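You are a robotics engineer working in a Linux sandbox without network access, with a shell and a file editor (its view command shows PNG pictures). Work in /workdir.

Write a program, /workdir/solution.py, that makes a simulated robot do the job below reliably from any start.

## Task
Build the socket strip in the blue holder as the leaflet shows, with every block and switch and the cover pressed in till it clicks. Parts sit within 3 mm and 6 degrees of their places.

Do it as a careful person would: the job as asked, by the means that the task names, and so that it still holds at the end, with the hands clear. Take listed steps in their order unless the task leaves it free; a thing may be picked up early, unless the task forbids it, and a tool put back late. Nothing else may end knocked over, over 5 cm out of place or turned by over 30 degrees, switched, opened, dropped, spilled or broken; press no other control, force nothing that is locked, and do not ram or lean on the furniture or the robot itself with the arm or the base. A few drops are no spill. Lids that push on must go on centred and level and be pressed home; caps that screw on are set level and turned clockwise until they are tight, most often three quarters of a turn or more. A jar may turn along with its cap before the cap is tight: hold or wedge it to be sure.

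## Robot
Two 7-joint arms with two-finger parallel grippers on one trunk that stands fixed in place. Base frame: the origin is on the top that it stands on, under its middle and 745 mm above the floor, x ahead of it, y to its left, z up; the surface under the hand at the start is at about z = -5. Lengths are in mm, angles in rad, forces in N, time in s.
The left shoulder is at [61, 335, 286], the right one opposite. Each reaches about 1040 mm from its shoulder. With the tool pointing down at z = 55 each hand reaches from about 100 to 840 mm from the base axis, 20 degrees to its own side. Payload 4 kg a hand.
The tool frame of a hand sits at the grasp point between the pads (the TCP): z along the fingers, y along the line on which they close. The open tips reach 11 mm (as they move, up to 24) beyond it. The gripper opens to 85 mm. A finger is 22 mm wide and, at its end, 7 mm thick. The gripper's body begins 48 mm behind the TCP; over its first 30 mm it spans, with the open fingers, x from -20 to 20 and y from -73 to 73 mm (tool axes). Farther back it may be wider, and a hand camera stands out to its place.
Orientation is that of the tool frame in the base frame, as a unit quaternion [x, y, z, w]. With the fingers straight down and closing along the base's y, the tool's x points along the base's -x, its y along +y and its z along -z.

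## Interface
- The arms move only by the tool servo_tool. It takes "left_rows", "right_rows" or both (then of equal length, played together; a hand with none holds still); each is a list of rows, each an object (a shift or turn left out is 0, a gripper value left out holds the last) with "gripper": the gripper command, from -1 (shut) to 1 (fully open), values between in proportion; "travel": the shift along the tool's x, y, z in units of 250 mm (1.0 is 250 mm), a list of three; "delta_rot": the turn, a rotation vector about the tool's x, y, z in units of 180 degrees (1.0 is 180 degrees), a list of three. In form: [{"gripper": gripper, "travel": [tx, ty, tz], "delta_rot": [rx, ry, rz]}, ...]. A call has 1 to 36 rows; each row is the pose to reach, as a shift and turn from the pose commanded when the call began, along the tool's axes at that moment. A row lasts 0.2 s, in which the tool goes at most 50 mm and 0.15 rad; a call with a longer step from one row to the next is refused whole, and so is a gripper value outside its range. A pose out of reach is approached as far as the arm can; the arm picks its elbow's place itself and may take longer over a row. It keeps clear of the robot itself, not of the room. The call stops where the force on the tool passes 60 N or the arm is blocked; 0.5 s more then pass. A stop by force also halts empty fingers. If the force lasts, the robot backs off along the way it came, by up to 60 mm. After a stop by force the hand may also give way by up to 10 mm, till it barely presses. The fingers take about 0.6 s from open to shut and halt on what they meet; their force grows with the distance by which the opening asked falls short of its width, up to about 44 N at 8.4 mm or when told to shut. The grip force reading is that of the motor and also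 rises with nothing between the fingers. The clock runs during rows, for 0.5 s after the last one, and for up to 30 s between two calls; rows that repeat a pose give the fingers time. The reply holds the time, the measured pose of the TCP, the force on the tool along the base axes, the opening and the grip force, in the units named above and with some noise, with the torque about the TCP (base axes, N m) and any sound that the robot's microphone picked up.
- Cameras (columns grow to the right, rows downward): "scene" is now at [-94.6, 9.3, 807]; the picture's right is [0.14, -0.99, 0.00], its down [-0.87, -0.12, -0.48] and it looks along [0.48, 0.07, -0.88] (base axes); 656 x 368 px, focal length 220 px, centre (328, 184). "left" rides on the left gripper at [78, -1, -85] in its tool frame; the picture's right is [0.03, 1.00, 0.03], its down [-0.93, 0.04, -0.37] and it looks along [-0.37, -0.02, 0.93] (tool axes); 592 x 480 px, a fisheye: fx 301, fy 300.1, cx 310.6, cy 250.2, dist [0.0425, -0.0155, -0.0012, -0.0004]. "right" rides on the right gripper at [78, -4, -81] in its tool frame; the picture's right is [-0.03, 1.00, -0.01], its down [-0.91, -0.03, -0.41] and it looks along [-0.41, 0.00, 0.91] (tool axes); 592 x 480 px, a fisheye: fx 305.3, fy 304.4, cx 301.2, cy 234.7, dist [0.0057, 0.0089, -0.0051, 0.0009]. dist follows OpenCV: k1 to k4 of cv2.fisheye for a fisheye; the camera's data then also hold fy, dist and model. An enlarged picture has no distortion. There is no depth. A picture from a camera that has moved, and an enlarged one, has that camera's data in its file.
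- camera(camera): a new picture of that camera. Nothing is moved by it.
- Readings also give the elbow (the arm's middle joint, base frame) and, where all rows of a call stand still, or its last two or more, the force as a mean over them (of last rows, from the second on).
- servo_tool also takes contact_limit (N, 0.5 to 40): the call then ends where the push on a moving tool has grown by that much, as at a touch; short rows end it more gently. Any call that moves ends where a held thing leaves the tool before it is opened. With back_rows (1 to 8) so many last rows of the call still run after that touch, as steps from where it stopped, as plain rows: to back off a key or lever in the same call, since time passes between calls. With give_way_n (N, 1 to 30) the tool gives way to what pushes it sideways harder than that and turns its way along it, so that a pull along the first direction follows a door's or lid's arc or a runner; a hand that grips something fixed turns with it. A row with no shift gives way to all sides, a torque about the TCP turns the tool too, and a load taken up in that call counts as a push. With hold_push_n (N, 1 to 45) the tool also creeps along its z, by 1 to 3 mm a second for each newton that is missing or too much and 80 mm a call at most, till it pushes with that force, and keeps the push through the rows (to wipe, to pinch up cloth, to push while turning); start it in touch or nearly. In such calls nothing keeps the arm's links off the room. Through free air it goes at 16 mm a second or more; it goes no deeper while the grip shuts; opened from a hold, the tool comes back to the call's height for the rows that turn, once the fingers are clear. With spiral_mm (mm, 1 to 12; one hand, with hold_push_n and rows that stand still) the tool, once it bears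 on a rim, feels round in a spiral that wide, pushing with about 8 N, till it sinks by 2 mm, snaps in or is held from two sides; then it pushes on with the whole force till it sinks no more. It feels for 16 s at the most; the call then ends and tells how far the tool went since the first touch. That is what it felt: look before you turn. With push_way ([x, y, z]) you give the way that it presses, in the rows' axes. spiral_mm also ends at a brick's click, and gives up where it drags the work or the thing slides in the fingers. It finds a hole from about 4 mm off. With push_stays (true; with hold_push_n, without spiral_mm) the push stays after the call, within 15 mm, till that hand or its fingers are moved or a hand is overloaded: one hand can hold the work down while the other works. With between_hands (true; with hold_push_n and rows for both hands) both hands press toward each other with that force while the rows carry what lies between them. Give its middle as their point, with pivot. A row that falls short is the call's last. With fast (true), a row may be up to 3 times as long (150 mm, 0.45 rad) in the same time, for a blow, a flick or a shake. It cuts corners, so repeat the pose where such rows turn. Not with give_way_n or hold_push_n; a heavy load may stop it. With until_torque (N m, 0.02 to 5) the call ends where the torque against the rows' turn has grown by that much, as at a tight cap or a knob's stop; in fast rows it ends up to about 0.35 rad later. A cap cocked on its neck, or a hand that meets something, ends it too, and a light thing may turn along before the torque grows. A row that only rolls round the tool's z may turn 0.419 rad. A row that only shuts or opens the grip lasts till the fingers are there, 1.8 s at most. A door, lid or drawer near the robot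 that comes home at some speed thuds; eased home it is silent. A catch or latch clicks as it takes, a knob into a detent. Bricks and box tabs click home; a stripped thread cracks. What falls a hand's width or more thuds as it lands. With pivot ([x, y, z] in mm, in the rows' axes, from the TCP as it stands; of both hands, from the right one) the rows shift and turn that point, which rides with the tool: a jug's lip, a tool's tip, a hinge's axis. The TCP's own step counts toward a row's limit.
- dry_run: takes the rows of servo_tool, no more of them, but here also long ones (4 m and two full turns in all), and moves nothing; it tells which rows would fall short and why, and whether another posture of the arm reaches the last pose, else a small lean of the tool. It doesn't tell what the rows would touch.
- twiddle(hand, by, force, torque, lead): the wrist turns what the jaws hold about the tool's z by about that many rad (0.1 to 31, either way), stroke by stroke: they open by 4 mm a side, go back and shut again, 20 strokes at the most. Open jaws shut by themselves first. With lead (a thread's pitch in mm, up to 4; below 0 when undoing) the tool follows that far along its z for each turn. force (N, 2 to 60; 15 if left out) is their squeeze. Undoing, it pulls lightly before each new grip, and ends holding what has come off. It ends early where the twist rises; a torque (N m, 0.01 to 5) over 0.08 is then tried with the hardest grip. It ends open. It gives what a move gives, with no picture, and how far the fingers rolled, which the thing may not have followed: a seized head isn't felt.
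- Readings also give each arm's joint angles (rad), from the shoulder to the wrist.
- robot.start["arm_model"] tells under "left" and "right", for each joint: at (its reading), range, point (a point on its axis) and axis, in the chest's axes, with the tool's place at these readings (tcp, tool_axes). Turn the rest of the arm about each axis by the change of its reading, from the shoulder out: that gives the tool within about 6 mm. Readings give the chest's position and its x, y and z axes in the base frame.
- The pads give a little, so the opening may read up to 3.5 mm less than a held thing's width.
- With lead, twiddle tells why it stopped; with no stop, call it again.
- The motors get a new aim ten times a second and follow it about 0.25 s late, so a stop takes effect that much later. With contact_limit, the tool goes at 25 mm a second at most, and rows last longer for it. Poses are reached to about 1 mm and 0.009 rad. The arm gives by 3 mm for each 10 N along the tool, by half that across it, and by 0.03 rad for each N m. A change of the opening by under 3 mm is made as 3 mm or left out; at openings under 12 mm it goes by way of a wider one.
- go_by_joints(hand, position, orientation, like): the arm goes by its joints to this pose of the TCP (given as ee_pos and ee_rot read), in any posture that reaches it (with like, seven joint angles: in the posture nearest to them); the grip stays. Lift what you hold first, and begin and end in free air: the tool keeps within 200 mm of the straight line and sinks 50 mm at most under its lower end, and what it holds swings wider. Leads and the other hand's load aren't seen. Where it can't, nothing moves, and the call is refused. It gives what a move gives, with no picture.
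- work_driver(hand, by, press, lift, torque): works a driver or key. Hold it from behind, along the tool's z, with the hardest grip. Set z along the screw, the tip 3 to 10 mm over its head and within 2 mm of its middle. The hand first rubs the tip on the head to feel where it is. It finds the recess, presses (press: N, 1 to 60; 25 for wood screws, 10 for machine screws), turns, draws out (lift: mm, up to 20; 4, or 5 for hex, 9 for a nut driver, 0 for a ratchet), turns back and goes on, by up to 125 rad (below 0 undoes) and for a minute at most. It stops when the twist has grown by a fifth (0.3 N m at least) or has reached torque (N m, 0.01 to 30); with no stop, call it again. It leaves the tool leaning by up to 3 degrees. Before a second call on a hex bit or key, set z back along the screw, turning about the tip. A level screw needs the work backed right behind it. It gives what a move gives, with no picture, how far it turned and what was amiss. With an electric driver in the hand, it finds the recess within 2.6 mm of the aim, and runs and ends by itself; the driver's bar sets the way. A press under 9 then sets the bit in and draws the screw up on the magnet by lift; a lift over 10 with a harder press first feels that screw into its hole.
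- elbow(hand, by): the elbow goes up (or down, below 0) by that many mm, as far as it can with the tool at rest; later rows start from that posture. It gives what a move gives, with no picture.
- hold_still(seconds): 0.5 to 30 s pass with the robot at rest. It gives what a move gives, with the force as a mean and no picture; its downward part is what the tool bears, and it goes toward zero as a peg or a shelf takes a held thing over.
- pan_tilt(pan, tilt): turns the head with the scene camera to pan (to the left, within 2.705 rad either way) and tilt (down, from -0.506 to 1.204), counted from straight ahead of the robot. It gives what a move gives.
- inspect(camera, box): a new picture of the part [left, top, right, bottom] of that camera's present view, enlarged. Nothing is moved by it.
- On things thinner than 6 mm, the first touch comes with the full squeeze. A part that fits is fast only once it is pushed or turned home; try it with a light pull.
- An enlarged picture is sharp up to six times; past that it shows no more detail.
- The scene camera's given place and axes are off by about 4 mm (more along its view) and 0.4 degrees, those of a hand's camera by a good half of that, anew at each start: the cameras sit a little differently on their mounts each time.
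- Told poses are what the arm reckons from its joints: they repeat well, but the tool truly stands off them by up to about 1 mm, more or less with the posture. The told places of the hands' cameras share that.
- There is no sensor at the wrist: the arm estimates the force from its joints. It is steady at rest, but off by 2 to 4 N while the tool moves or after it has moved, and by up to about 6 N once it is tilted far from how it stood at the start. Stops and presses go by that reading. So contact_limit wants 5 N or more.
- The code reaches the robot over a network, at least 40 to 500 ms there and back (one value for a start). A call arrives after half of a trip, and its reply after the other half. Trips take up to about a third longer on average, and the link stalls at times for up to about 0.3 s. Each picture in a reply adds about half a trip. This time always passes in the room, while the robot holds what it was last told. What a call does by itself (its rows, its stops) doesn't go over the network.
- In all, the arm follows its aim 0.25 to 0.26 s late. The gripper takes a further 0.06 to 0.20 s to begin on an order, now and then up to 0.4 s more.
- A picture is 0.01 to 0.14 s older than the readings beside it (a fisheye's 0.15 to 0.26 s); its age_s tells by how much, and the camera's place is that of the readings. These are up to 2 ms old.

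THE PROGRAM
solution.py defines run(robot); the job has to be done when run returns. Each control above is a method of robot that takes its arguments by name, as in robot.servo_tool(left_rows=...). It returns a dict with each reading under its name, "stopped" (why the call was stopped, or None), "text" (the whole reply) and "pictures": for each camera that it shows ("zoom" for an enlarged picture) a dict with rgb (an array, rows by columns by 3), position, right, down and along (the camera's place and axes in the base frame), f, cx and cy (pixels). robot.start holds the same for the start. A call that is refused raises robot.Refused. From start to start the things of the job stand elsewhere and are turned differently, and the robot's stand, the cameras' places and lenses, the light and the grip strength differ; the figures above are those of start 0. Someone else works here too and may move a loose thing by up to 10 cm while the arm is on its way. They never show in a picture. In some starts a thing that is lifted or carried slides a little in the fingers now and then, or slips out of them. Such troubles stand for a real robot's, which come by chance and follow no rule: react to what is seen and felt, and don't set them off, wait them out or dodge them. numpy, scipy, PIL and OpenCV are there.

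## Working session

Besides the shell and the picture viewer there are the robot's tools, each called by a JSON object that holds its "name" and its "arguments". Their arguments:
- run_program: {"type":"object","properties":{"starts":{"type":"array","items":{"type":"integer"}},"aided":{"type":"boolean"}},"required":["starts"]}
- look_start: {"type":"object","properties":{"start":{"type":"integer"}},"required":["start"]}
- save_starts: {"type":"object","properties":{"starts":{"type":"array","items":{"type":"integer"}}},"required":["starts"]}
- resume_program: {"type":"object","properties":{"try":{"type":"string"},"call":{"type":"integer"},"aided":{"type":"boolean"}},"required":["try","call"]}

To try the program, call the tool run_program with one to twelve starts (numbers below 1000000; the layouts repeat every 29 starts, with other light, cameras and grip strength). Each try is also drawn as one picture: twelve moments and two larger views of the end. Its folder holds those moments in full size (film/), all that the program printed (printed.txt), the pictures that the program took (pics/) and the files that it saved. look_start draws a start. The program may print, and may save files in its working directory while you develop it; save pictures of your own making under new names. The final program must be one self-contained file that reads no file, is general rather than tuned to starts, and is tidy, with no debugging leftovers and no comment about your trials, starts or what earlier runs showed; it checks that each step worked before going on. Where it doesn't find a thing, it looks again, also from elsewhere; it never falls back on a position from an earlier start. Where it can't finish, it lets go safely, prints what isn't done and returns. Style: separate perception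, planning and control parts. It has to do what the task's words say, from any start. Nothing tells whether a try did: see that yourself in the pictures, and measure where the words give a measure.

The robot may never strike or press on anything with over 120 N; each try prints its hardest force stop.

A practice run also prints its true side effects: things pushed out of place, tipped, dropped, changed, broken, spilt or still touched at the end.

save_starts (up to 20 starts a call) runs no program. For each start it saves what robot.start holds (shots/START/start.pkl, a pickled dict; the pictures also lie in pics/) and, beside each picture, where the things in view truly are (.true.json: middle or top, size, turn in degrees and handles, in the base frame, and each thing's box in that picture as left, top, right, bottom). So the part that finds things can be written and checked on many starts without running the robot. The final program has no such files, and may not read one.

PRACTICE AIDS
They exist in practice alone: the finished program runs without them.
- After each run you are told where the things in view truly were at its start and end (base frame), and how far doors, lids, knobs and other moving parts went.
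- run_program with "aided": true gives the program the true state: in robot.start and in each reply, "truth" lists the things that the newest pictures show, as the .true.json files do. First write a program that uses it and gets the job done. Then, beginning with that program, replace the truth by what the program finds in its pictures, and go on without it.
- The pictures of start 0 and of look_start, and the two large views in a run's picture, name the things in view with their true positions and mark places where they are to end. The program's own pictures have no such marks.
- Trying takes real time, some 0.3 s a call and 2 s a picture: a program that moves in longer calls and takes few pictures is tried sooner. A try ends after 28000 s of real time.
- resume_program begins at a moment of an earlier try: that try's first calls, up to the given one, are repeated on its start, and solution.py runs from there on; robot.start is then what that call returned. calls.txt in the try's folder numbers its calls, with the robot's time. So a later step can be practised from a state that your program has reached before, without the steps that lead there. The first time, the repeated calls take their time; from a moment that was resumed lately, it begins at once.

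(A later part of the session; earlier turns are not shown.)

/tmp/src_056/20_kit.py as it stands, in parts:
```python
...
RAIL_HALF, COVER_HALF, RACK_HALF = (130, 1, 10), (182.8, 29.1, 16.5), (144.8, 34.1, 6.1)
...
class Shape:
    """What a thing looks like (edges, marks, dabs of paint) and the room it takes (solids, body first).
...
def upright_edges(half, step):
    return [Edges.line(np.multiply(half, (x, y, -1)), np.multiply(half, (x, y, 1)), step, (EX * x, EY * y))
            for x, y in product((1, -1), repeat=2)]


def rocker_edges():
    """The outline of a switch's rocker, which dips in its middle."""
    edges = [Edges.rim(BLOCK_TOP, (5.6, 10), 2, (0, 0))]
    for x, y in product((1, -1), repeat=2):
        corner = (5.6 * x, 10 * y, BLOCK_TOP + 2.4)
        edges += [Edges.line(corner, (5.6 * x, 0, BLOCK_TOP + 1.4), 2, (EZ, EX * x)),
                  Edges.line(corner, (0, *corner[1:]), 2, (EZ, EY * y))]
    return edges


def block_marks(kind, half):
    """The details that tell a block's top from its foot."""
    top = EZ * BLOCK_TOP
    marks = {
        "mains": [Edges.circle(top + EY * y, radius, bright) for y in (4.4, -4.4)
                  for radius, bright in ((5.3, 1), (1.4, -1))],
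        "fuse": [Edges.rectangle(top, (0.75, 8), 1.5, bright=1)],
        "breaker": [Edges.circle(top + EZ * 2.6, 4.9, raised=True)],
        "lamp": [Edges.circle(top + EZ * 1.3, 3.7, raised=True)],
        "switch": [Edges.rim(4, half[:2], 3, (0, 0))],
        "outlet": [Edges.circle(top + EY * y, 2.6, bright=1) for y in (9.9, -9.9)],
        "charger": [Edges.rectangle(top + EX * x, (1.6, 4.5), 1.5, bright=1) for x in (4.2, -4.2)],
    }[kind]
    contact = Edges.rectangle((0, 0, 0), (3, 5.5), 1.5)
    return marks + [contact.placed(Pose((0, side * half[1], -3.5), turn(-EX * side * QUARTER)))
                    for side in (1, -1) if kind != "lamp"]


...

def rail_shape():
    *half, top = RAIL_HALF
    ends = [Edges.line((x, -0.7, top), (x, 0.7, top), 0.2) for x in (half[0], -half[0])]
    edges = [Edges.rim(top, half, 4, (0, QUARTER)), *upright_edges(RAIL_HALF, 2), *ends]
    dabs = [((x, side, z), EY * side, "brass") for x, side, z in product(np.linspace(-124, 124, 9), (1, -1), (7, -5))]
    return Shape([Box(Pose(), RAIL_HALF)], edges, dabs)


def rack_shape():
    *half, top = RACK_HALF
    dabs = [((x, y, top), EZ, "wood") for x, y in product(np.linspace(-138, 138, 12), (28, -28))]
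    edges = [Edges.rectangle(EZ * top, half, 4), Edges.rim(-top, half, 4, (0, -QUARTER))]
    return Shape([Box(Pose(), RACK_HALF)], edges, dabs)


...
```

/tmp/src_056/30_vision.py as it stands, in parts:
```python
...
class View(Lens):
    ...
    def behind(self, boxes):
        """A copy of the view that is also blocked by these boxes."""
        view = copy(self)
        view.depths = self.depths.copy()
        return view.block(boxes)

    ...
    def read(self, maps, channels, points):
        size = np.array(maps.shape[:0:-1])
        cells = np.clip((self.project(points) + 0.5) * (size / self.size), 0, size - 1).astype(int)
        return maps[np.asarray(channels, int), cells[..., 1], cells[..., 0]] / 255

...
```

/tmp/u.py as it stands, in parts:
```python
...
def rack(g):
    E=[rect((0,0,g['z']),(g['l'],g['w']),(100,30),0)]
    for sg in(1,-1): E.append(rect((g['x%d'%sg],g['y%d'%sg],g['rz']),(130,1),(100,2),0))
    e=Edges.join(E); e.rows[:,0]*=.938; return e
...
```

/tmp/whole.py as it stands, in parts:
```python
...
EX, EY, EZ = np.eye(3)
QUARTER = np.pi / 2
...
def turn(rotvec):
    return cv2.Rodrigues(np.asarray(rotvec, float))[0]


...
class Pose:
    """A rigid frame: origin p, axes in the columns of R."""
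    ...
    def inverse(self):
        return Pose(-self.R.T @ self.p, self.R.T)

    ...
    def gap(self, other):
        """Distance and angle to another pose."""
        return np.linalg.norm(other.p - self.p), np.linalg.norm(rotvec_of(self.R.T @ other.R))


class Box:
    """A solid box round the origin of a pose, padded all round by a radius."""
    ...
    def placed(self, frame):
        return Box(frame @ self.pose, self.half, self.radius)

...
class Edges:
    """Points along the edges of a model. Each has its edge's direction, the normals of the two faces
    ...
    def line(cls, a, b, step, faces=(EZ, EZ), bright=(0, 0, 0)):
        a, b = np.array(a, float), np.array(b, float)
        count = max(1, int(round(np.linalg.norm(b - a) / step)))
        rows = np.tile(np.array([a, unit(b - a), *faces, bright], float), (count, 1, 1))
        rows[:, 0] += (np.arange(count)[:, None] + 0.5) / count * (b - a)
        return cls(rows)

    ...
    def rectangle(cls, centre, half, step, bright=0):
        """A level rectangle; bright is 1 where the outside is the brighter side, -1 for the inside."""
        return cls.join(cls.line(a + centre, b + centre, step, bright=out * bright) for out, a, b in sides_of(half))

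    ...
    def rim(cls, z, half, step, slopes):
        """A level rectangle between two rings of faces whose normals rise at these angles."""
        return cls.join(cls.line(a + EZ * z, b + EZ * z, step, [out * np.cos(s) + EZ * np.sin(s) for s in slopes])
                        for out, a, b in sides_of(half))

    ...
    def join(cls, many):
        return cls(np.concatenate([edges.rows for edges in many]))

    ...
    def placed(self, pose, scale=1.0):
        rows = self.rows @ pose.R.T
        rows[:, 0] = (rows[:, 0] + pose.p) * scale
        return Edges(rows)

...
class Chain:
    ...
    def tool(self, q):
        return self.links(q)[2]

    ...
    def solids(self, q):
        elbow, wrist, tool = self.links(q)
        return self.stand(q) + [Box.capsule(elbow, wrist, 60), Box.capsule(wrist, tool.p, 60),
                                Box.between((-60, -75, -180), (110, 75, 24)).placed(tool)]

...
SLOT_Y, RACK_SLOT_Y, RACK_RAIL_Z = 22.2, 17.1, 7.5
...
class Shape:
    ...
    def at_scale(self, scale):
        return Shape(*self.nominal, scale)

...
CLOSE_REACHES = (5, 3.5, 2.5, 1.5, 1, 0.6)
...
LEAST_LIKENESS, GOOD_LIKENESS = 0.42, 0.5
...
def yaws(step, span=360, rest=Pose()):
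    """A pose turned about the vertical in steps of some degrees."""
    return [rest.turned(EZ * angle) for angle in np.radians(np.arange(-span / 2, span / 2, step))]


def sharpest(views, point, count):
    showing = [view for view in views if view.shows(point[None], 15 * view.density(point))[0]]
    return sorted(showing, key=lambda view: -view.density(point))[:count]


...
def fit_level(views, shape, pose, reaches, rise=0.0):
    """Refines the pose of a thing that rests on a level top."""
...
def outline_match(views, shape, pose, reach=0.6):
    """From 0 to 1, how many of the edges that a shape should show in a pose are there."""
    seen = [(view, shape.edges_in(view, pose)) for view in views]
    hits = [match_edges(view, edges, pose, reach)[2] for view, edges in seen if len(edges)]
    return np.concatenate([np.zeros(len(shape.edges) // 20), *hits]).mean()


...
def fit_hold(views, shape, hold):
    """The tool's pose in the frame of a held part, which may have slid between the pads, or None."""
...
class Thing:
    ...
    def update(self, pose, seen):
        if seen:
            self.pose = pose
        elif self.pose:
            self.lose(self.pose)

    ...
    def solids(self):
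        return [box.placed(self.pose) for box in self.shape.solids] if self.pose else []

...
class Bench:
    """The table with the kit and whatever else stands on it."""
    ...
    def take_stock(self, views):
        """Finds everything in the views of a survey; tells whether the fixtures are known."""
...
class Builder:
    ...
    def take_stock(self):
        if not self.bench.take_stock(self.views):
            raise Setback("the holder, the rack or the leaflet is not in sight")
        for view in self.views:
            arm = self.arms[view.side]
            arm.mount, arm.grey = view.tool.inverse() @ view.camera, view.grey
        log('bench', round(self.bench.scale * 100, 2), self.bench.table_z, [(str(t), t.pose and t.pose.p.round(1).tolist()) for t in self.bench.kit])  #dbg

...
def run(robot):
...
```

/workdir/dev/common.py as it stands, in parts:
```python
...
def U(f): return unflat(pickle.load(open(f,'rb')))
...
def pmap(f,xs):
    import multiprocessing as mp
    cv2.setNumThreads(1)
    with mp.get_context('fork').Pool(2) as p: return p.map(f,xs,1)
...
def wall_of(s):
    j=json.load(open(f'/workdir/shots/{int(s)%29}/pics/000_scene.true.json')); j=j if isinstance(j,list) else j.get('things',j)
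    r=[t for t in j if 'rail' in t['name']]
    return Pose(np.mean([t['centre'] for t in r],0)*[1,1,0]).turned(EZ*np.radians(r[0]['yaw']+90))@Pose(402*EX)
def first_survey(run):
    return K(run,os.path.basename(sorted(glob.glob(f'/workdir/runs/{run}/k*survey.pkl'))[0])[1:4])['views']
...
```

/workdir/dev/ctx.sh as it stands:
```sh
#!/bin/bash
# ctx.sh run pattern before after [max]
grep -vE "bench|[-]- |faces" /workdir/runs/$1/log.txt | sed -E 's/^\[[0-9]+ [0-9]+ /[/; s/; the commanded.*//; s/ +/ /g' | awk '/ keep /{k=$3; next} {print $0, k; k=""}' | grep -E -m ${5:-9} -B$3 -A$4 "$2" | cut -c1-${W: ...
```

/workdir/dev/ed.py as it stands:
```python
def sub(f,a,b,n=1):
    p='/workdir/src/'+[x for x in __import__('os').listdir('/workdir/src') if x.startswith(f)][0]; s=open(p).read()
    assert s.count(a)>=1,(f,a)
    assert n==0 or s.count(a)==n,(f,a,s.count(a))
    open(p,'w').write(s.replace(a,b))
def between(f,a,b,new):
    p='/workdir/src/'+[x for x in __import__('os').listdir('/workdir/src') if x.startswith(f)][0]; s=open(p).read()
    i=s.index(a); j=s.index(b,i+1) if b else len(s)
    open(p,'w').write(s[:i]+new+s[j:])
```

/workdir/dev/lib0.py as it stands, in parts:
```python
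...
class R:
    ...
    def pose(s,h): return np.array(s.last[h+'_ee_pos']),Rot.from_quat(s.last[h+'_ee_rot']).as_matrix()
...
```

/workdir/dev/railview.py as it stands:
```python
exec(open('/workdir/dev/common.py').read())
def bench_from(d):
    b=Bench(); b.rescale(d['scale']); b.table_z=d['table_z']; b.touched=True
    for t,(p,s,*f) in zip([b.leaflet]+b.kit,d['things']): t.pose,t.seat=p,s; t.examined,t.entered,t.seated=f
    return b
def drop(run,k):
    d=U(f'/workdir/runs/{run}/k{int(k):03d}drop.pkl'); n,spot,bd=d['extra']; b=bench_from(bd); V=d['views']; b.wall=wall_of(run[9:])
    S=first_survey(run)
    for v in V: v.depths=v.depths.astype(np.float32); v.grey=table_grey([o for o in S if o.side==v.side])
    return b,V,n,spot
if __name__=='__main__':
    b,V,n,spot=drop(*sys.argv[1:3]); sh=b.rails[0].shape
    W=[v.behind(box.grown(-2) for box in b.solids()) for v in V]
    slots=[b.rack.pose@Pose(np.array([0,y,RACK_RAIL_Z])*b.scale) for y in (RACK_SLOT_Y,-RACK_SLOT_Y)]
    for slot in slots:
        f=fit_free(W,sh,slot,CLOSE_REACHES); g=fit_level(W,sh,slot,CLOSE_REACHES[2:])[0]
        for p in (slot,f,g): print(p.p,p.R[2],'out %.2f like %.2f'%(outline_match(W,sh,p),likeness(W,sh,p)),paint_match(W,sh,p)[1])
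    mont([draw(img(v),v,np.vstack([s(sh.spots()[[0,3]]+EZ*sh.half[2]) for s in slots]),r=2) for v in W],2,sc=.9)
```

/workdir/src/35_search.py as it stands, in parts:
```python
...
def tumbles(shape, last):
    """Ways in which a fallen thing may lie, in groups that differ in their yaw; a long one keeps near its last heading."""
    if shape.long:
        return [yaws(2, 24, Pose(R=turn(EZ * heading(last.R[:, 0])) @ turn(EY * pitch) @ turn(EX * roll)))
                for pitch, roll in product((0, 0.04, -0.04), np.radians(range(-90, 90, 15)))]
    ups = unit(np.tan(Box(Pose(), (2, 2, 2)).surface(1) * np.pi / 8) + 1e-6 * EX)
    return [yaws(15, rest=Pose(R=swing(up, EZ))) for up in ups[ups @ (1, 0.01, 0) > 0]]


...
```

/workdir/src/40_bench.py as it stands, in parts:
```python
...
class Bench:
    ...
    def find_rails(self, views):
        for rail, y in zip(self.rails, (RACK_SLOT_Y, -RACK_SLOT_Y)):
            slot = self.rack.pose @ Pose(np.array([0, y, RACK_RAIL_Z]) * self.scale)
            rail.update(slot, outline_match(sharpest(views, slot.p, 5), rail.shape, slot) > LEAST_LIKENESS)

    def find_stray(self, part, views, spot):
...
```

View /tmp/m.png

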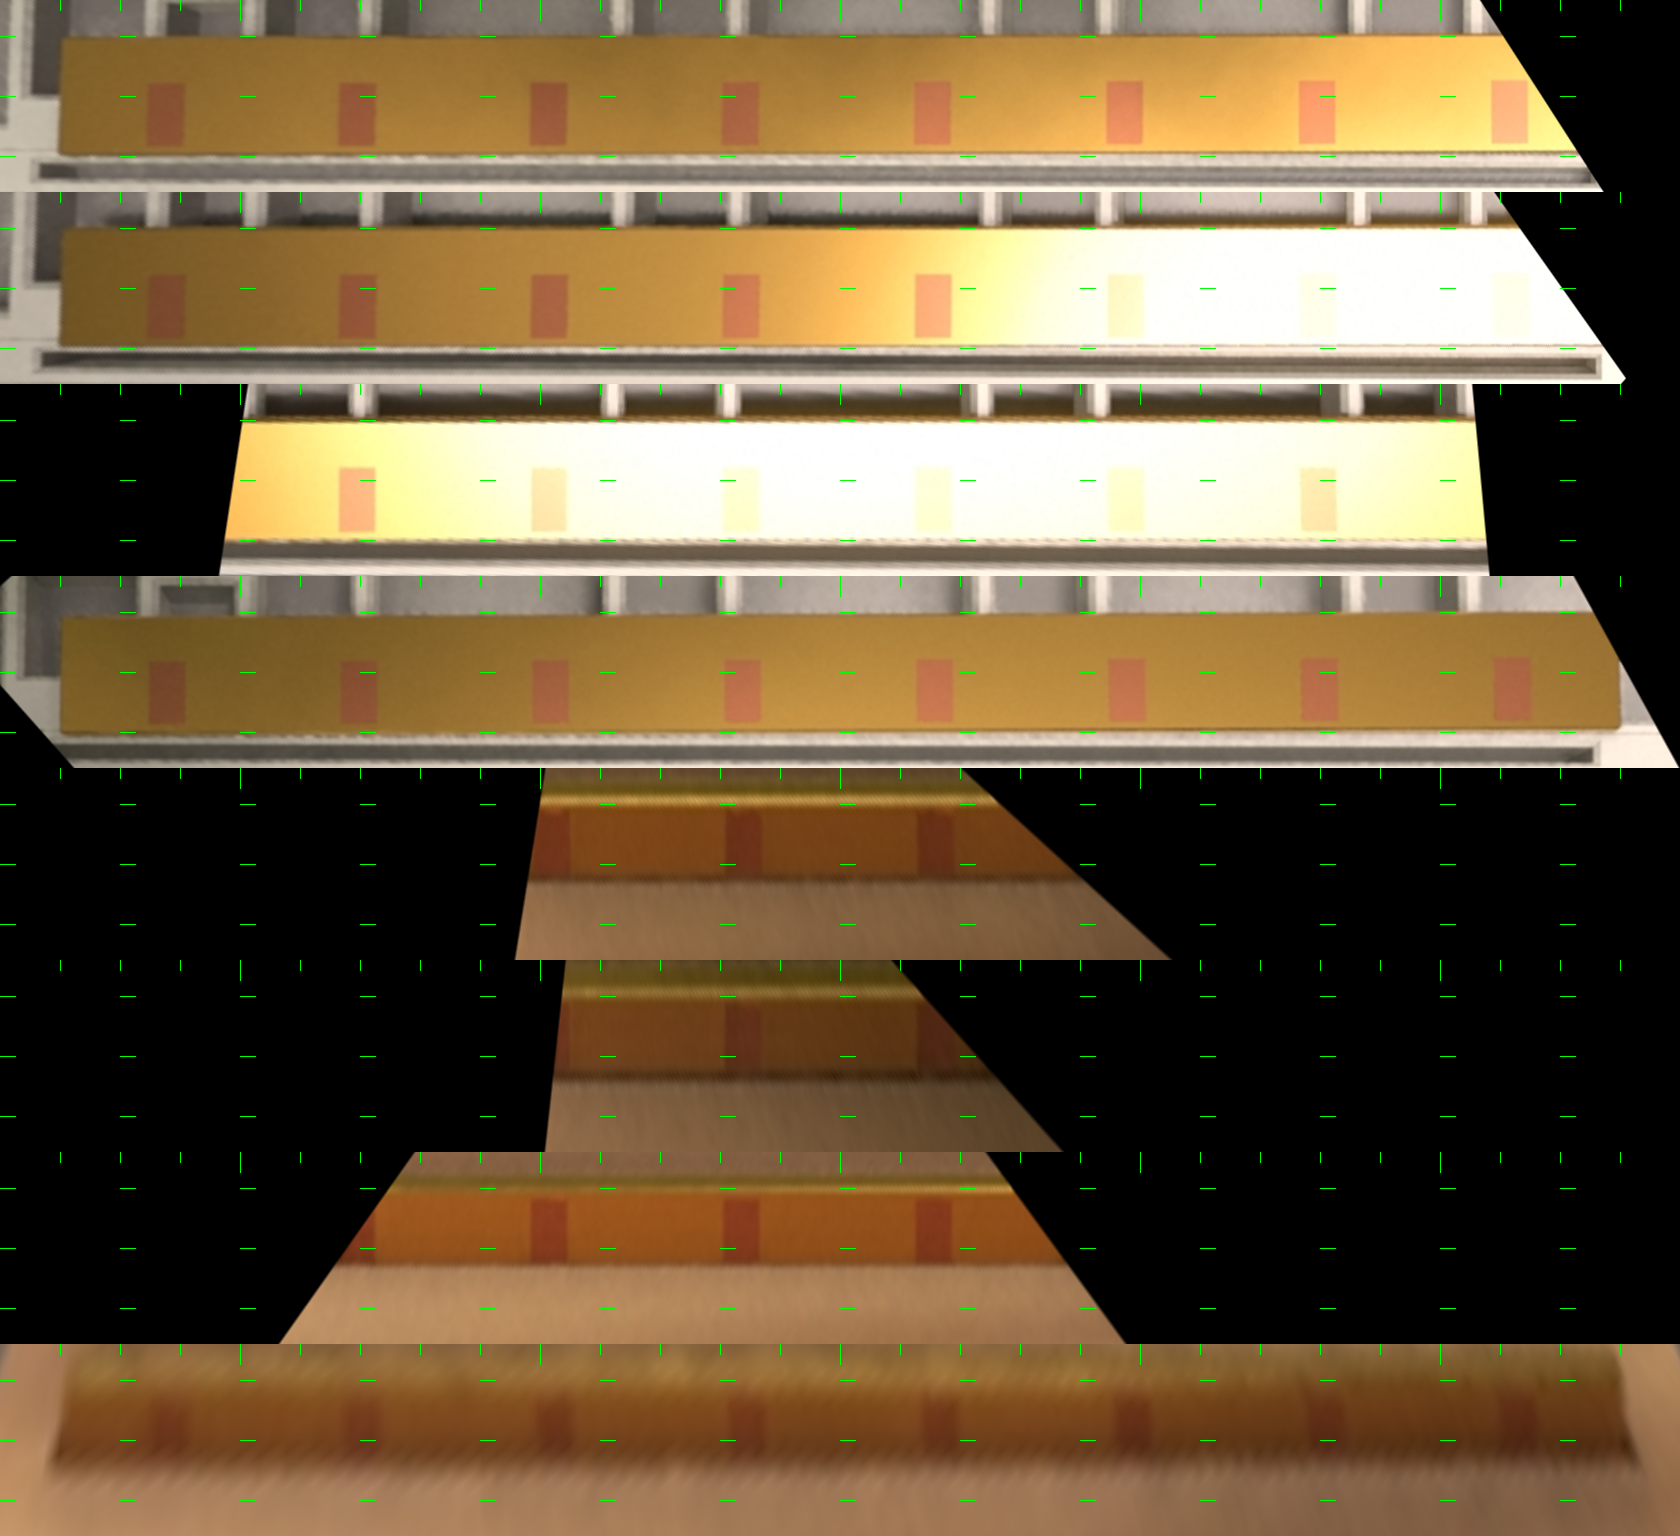

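```bash
cd /workdir && cat dev/ed.py && cat > /tmp/e1.py <<'E'
exec(open('/workdir/dev/ed.py').read())
between('20','def rail_shape():','def rack_shape():','''def rail_shape():
    """Its marks are the copper contacts along the top of each face."""
    *half, top = RAIL_HALF
    ends = [Edges.line((x, -0.7, top), (x, 0.7, top), 0.2) for x in (half[0], -half[0])]
    foot = Edges.line((-half[0], -top, 0), (half[0], -top, 0), 4)
    contacts = Edges.join(Edges.rectangle((x, 3.3, 0), (3, 5.2), 3) for x in range(-112, 113, 32))
    edges = [Edges.rim(top, half, 4, (0, QUARTER)), *upright_edges(RAIL_HALF, 2), *ends, *on_both_sides(foot, half[1])]
    dabs = [((x, side, z), EY * side, "brass") for x, side, z in product(np.linspace(-124, 124, 9), (1, -1), (7, -5))]
    return Shape([Box(Pose(), RAIL_HALF)], edges, dabs, on_both_sides(contacts, half[1]))


''')
sub('20','''def rocker_edges():''','''def on_both_sides(drawing, y):
    """A level drawing set upright on the two faces that lie at a distance y from the middle."""
    return [drawing.placed(half_turn @ Pose(-y * EY, turn(EX * QUARTER))) for half_turn in yaws(180)]


def rocker_edges():''')
sub('20','''    contact = Edges.rectangle((0, 0, 0), (3, 5.5), 1.5)
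    return marks + [contact.placed(Pose((0, side * half[1], -3.5), turn(-EX * side * QUARTER)))
                    for side in (1, -1) if kind != "lamp"]
''','''    return marks + on_both_sides(Edges.rectangle(-3.5 * EY, (3, 5.5), 1.5), half[1]) * (kind != "lamp")
''')
sub('40','''            rail.update(slot, outline_match(sharpest(views, slot.p, 5), rail.shape, slot) > LEAST_LIKENESS)
''','''            chosen = [view.behind(self.rack.solids()) for view in sharpest(views, slot.p, 5)]
            rail.update(slot, outline_match(chosen, rail.shape, slot) > LEAST_LIKENESS)
''')
sub('35','np.radians(range(-90, 90, 15))','np.radians(range(-135, 136, 15))')
E
python /tmp/e1.py; grep -n "def yaws" -A4 src/*.py; grep -n "def behind" -B22 -A8 src/30_vision.py; sed -n '/^class Template/,/^def /p' src/3*.py | head -50; sed -n '/def rail_shape/,/def leaflet/p' src/20_kit.py
```

```text
def sub(f,a,b,n=1):
    p='/workdir/src/'+[x for x in __import__('os').listdir('/workdir/src') if x.startswith(f)][0]; s=open(p).read()
    assert s.count(a)>=1,(f,a)
    assert n==0 or s.count(a)==n,(f,a,s.count(a))
    open(p,'w').write(s.replace(a,b))
def between(f,a,b,new):
    p='/workdir/src/'+[x for x in __import__('os').listdir('/workdir/src') if x.startswith(f)][0]; s=open(p).read()
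    i=s.index(a); j=s.index(b,i+1) if b else len(s)
    open(p,'w').write(s[:i]+new+s[j:])
src/35_search.py:42:def yaws(step, span=360, rest=Pose()):
src/35_search.py-43-    """A pose turned about the vertical in steps of some degrees."""
src/35_search.py-44-    return [rest.turned(EZ * angle) for angle in np.radians(np.arange(-span / 2, span / 2, step))]
src/35_search.py-45-
src/35_search.py-46-
42-class View(Lens):
43-    """An undistorted picture, with the depths at which known boxes block it; grey is the table's colour to its camera."""
44-
45-    def __init__(self, picture, side, tool, mount, grey=PLAIN_GREY):
46-        super().__init__(picture, tool @ mount)
47-        self.side, self.tool, self.grey = side, tool, grey
48-        self.rgb = np.asarray(picture["rgb"], np.uint8)
49-        self.depths = np.full(self.size[::-1] // 2 + 1, np.inf, np.float32)
50-        self.softened = {}
51-
52-    def block(self, boxes):
53-        for box in boxes:
54-            corners = box.corners()
55-            if self.camera.local(corners)[:, 2].max() < 1:
56-                continue
57-            cells = np.clip(self.project(corners) / 2, 0, self.size // 2).astype(int)
58-            (left, top), (right, bottom) = cells.min(0), cells.max(0) + 1
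59-            rays = (grid(range(left, right), range(top, bottom), [0.5])[:, :, 0] * 2 - [*self.centre, 0]) / [*self.f, 1]
60-            patch = self.depths[top:bottom, left:right]
61-            np.minimum(patch, box.entry(self.camera.p, rays @ self.camera.R.T).T, out=patch)
62-        return self
63-
64:    def behind(self, boxes):
65-        """A copy of the view that is also blocked by these boxes."""
66-        view = copy(self)
67-        view.depths = self.depths.copy()
68-        return view.block(boxes)
69-
70-    def shows(self, points, border=2):
71-        pixels, depths = self.project(points), (points - self.camera.p) @ self.camera.R[:, 2]
72-        u, v = np.moveaxis(np.clip(pixels / 2 + 0.5, 0, self.size // 2).astype(int), -1, 0)
class Template:
    """Some edges and the dabs of a shape in each of several rests (poses over the origin)."""

    def __init__(self, shape, rests):
        edges = shape.edges[::len(shape.edges) // 120 + 1]
        self.count = len(rests)
        self.edges = Edges.join(edges.placed(rest) for rest in rests)
        self.dabs = np.concatenate([np.hstack([rest(shape.dabs[:, :3]), shape.dabs[:, 3:6] @ rest.R.T, shape.dabs[:, 6:]])
                                    for rest in rests])

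    def scores(self, views, places, slack):
        """How well each rest fits the views at each of some places that lie close together."""
        middle, sums, counts = places.mean(0), np.zeros((2, self.count, len(places))), np.zeros((2, self.count, 1))
        for view in views:
            eye, maps = view.camera.p - middle, view.evidence(slack * view.f[0] / view.camera.p[2])
            angles = np.round(heading(view.trace(self.edges, Pose(middle))[1].T) * DIRECTIONS / np.pi) % DIRECTIONS
            cues = [(self.edges.points, self.edges.facing(eye), len(PAINTS) + angles),
                    (self.dabs[:, :3], self.dabs[:, 3:6] @ unit(eye) > 0.25, self.dabs[:, 6])]
            for k, (points, facing, channels) in enumerate(cues):
                shown = facing & view.shows(points + middle, 15)
                owners = np.repeat(np.eye(self.count, dtype=np.float32), len(shown) // self.count, 1)[:, shown]
                sums[k] += owners @ view.sweep(maps, channels[shown], points[shown], places)
                counts[k] += owners.sum(1, keepdims=True)
        return (sums / (counts + [[[40]], [[2]]])).mean(0)


def rough_poses(views, shape, rests, places, slack):
def rail_shape():
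    """Its marks are the copper contacts along the top of each face."""
    *half, top = RAIL_HALF
    ends = [Edges.line((x, -0.7, top), (x, 0.7, top), 0.2) for x in (half[0], -half[0])]
    foot = Edges.line((-half[0], -top, 0), (half[0], -top, 0), 4)
    contacts = Edges.join(Edges.rectangle((x, 3.3, 0), (3, 5.2), 3) for x in range(-112, 113, 32))
    edges = [Edges.rim(top, half, 4, (0, QUARTER)), *upright_edges(RAIL_HALF, 2), *ends, *on_both_sides(foot, half[1])]
    dabs = [((x, side, z), EY * side, "brass") for x, side, z in product(np.linspace(-124, 124, 9), (1, -1), (7, -5))]
    return Shape([Box(Pose(), RAIL_HALF)], edges, dabs, on_both_sides(contacts, half[1]))


def rack_shape():
    *half, top = RACK_HALF
    dabs = [((x, y, top), EZ, "wood") for x, y in product(np.linspace(-138, 138, 12), (28, -28))]
    edges = [Edges.rectangle(EZ * top, half, 4), Edges.rim(-top, half, 4, (0, -QUARTER))]
    return Shape([Box(Pose(), RACK_HALF)], edges, dabs)


def leaflet_shape():
```

```bash
cd /workdir && cat > /tmp/e2.py <<'E'
exec(open('/workdir/dev/ed.py').read())
sub('20','(half[0], -top, 0), 4)','(half[0], -top, 0), 6)')
sub('20','(3, 5.2), 3)','(3, 5.2), 5)')
E
python /tmp/e2.py; head -8 dev/common.py; sed -n 85,110p dev/common.py
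cat > dev/railcmp.py <<'E'
import sys; sys.argv=['x']
exec(open('/workdir/dev/railview.py').read().split("if __name")[0])
def log(*a): pass
def old_shape():
    *half, top = RAIL_HALF
    ends = [Edges.line((x, -0.7, top), (x, 0.7, top), 0.2) for x in (half[0], -half[0])]
    edges = [Edges.rim(top, half, 4, (0, QUARTER)), *upright_edges(RAIL_HALF, 2), *ends]
    dabs = [((x, side, z), EY * side, "brass") for x, side, z in product(np.linspace(-124, 124, 9), (1, -1), (7, -5))]
    return Shape([Box(Pose(), RAIL_HALF)], edges, dabs)
def one(run):
    out=[run[-12:]]
    fs=sorted(glob.glob(run+'/k00[0-9]*.pkl'))
    done=False
    for f in fs:
        if 'confirm' in f:
            d=U(f); n,pose,scale,_,rack=d['extra']; V=d['views']
            if n!='rail': continue
            for v in V: v.depths=v.depths.astype(np.float32)
            r=[]
            for sh in (old_shape(),rail_shape()):
                sh=sh.at_scale(scale); p=fit_level(V,sh,pose,CLOSE_REACHES[2:])[0]; r.append((outline_match(V,sh,p),p))
            out.append('c %.2f>%.2f d%.1f'%(r[0][0],r[1][0],r[0][1].gap(r[1][1])[0]))
            if not done:
                done=True; b=Bench(); b.wall=wall_of(run.split('start')[1]); S=first_survey(run.split('/')[-1])
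                for v in S: v.depths=v.depths.astype(np.float32)
                b.take_stock(S)
                for y in (RACK_SLOT_Y,-RACK_SLOT_Y):
                    slot=b.rack.pose@Pose(np.array([0,y,RACK_RAIL_Z])*b.scale); W=sharpest(S,slot.p,5)
                    out.append('s %.2f>%.2f'%(outline_match(W,old_shape().at_scale(b.scale),slot),outline_match([v.behind(b.rack.solids()) for v in W],rail_shape().at_scale(b.scale),slot)))
        if 'hold' in f:
            d=U(f); sh,hold=d['extra']; V=d['views']
            if not sh.long: continue
            for v in V: v.depths=v.depths.astype(np.float32)
            s=sh.half[0]/130; hs=[(fit_hold(V,x.at_scale(s),hold),x.at_scale(s)) for x in (old_shape(),rail_shape())]
            out.append('h '+'>'.join('%.2f'%outline_match(V,x,V[0].tool@h.inverse(),.3) if h else 'NONE' for h,x in hs)+(' d%.1f'%hs[0][0].gap(hs[1][0])[0] if hs[0][0] and hs[1][0] else ''))
    print(' | '.join(out),flush=True)
pmap(one,sorted(glob.glob('/workdir/runs/05[46]_*')))
E
python dev/railcmp.py
```

```text
import os; os.environ["OMP_NUM_THREADS"]=os.environ["OPENBLAS_NUM_THREADS"]="1"
import glob,pickle,json,sys,os,time
_src=''.join(open(f).read() for f in sorted(glob.glob('/workdir/src/*.py')))
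open('/tmp/whole.py','w').write(_src)
exec(compile(_src,'/tmp/whole.py','exec'))
np.set_printoptions(precision=2,suppress=True,linewidth=170)
def L(f): 
    p=pickle.load(open(f,'rb'))['pictures']; return p.get('zoom') or list(p.values())[0]
def log(*a): print(*[round(float(x),2) if isinstance(x,(float,np.floating)) else x for x in a],flush=True)
def keep(*a): pass
def K(run,n):
    f=glob.glob(f'/workdir/runs/{run}/k{int(n):03d}*.pkl')[0]; d=U(f); d['kind']=os.path.basename(f)[4:-4]
    for v in d['views']: v.depths=v.depths.astype(np.float32)
    return d
def shape_of(name,scale):
    w=name.split(); return (rail_shape() if name=='rail' else cover_shape() if name=='cover' else block_shape(w[-1],w[0] if len(w)>1 else None)).at_scale(scale)
def overlay(v,shape,pose,col=(0,255,0),im=None): return draw(img(v) if im is None else im,v,pose(shape.edges_in(v,pose).points),col,1.2)
def wall_of(s):
    j=json.load(open(f'/workdir/shots/{int(s)%29}/pics/000_scene.true.json')); j=j if isinstance(j,list) else j.get('things',j)
    r=[t for t in j if 'rail' in t['name']]
    return Pose(np.mean([t['centre'] for t in r],0)*[1,1,0]).turned(EZ*np.radians(r[0]['yaw']+90))@Pose(402*EX)
def first_survey(run):
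    return K(run,os.path.basename(sorted(glob.glob(f'/workdir/runs/{run}/k*survey.pkl'))[0])[1:4])['views']
def bench_of(run):
    V=first_survey(run); b=Bench(); b.wall=wall_of(run.split('start')[1]); b.take_stock(V); return b,V
054_start126 | c 0.95>0.91 d0.0 | s 0.94>0.93 | s 0.96>0.94 | h 0.87>0.78 d0.0 | c 0.94>0.90 d0.0 | h 0.76>0.64 d0.0
054_start125 | c 0.92>0.88 d0.0 | s 0.96>0.94 | s 0.96>0.94 | h 0.88>0.79 d0.0 | c 0.94>0.88 d0.0 | h 0.76>0.63 d0.0
054_start127 | c 0.92>0.87 d0.0 | s 0.95>0.94 | s 0.90>0.89 | h 0.78>0.64 d0.0 | c 0.91>0.86 d0.0 | c 0.92>0.86 d0.0
054_start128 | c 0.88>0.83 d0.0 | s 0.91>0.90 | s 0.96>0.95 | h 0.68>0.56 d0.0 | c 0.81>0.76 d0.0 | h 0.69>0.57 d0.0
054_start129 | c 0.82>0.78 d0.0 | s 0.94>0.93 | s 0.96>0.95 | h 0.69>0.57 d0.0 | c 0.80>0.76 d0.0 | h 0.79>0.65 d0.0
054_start130 | c 0.91>0.87 d0.0 | s 0.95>0.94 | s 0.96>0.95 | h 0.73>0.54 d6.8 | c 0.93>0.89 d0.0 | h 0.90>0.82 d0.0
054_start131 | c 0.91>0.87 d0.0 | s 0.95>0.93 | s 0.95>0.94 | h 0.85>0.77 d0.0 | c 0.91>0.87 d0.0 | h 0.78>0.66 d0.0
054_start134
054_start132 | c 0.93>0.88 d0.0 | s 0.95>0.94 | s 0.95>0.94 | h 0.78>0.65 d0.0 | c 0.93>0.88 d0.0 | h 0.78>0.65 d0.0
054_start135 | c 0.93>0.88 d0.0 | s 0.96>0.94 | s 0.92>0.91 | h 0.78>0.65 d0.0 | c 0.95>0.90 d0.0 | h 0.77>0.63 d0.0
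054_start151 | c 0.95>0.92 d0.0 | s 0.96>0.94 | s 0.95>0.94 | h 0.84>0.77 d0.0 | c 0.93>0.88 d0.0 | h 0.78>0.65 d0.0
054_start180 | c 0.94>0.89 d0.0 | s 0.97>0.96 | s 0.96>0.95 | h 0.85>0.80 d0.0 | c 0.93>0.88 d0.0 | h 0.82>0.70 d0.0
056_start136 | c 0.95>0.91 d0.0 | s 0.97>0.95 | s 0.96>0.94 | h 0.80>0.68 d0.0 | c 0.95>0.91 d0.0 | h 0.81>0.68 d0.0
056_start137 | c 0.94>0.90 d0.0 | s 0.94>0.93 | s 0.96>0.95 | h 0.81>0.68 d0.0 | c 0.94>0.90 d0.0 | h 0.90>0.82 d0.0
056_start138 | c 0.94>0.90 d0.0 | s 0.95>0.94 | s 0.93>0.92 | h 0.67>0.55 d0.0 | c 0.94>0.90 d0.0 | h 0.56>0.47 d0.0
056_start139 | c 0.94>0.90 d0.0 | s 0.96>0.94 | s 0.90>0.88
056_start140 | c 0.94>0.90 d0.0 | s 0.94>0.92 | s 0.96>0.94 | h 0.90>0.83 d0.0 | c 0.94>0.88 d0.0 | h 0.87>0.78 d0.0
056_start141 | c 0.91>0.88 d0.0 | s 0.88>0.87 | s 0.93>0.92 | h 0.78>0.70 d0.0 | c 0.94>0.90 d0.0 | h 0.84>0.77 d0.0
056_start142 | c 0.80>0.76 d0.0 | s 0.93>0.92 | s 0.95>0.94 | h 0.81>0.69 d0.0 | c 0.93>0.88 d0.0 | h 0.79>0.66 d0.0
056_start143 | c 0.94>0.90 d0.0 | s 0.93>0.91 | s 0.96>0.94 | h 0.78>0.64 d0.0 | c 0.95>0.90 d0.0 | h 0.78>0.64 d0.0
056_start145 | c 0.91>0.87 d0.0 | s 0.94>0.92 | s 0.96>0.95 | h 0.63>0.54 d0.0 | c 0.94>0.91 d0.0 | h 0.80>0.67 d0.0
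056_start147 | c 0.92>0.87 d0.0 | s 0.95>0.94 | s 0.96>0.95 | h 0.83>0.75 d0.0 | c 0.93>0.88 d0.0 | h 0.78>0.69 d0.0
056_start148 | c 0.93>0.88 d0.0 | s 0.92>0.90 | s 0.93>0.91 | h 0.72>0.62 d0.0 | c 0.93>0.87 d0.0 | h 0.78>0.64 d0.0
056_start149 | c 0.93>0.89 d0.0 | s 0.94>0.93 | s 0.93>0.92 | h 0.72>0.60 d0.0 | c 0.90>0.85 d0.0 | h 0.78>0.65 d0.0
```

```bash
cd /workdir && W=170 dev/ctx.sh 054_start130 "\] hold" 3 8 1; grep -n "LIKENESS" src/3*.py | head -3; for f in runs/05[1246]*/log.txt; do grep -m2 "\] hold" $f; done | sed 's/.*hold //' | awk -F'[(,]' '{d=$8-$2; if (d>0.02) print}' 
```

```text
[c58] route rail 71.26 2 [('l', 20, 2, 8, 334, 224), ('l', 20, 2, 8, 208, 227)] 
[c66] confirm rail 3 0.91 [-0.05 1.23 0. ] 0.24 False at [333.48 225.16 7.23] k004confirm
[c71] grip 1.93 2.1 
[c79] hold [(0.73, [0.0, 0.0, 0.0], -0.0), (0.73, [-7.6, -0.1, 1.6], -1.8)] k005hold
[c85] base 3 0.66 [ 0.2 -0.76 0. ] -91.26 at [230.05 225.53 11.77] k006base
[c91] insert 11.4 1.4 [ 0.54 -0.53 5.26] 
[c92] groped [-1.36 -5.83 4.56] False 
[c101] caught [4.2 7.9] 
[c109] SETBACK the rail does not go in 
[c139] route rail 62.06 2 [('r', 0, 2, 6, 333, 225), ('r', 0, 2, 6, 209, 226)] k007survey
[c151] confirm rail 4 0.93 [ 1.02 -1.68 0. ] 0.09 False at [334.5 223.48 7.23] k008confirm
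[c155] grip 1.93 2.1 
src/35_search.py:7:LEAST_LIKENESS, GOOD_LIKENESS = 0.42, 0.5
src/35_search.py:255:        if score > GOOD_LIKENESS and is_credible(views, shape, pose):
src/35_search.py:299:    return hold if score > LEAST_LIKENESS else None
[(0.77, [0.0, 0.1, 0.0], 0.0), (0.8, [-4.0, 0.3, -0.3], 2.0)]
[(0.76, [0.0, 0.0, -0.0], 0.0), (0.88, [-6.6, 0.1, -0.9], 0.2)]
[(0.63, [-0.1, 0.1, -0.0], 0.0), (0.8, [-8.0, -0.3, 0.9], 2.2)]
[(0.83, [0.2, -0.1, -0.1], -0.1), (0.86, [-0.9, -0.5, 1.8], -1.9)]
[(0.78, [0.0, 0.1, 0.0], -0.0), (0.81, [-3.0, 0.0, 2.7], -0.7)]
[(0.85, [-0.1, 0.1, 0.1], -0.0), (0.88, [0.5, 0.1, 4.6], 2.3)]
[(0.83, [-0.2, -0.0, 0.0], 0.1), (0.9, [-1.3, -0.3, 3.3], -1.0)]
[(0.84, [0.0, -0.2, -0.0], 0.1), (0.92, [-1.3, -0.2, 0.9], 1.3)]
[(0.67, [-0.0, 0.1, -0.0], -0.0), (0.78, [8.1, -0.6, -0.0], 1.5)]
```

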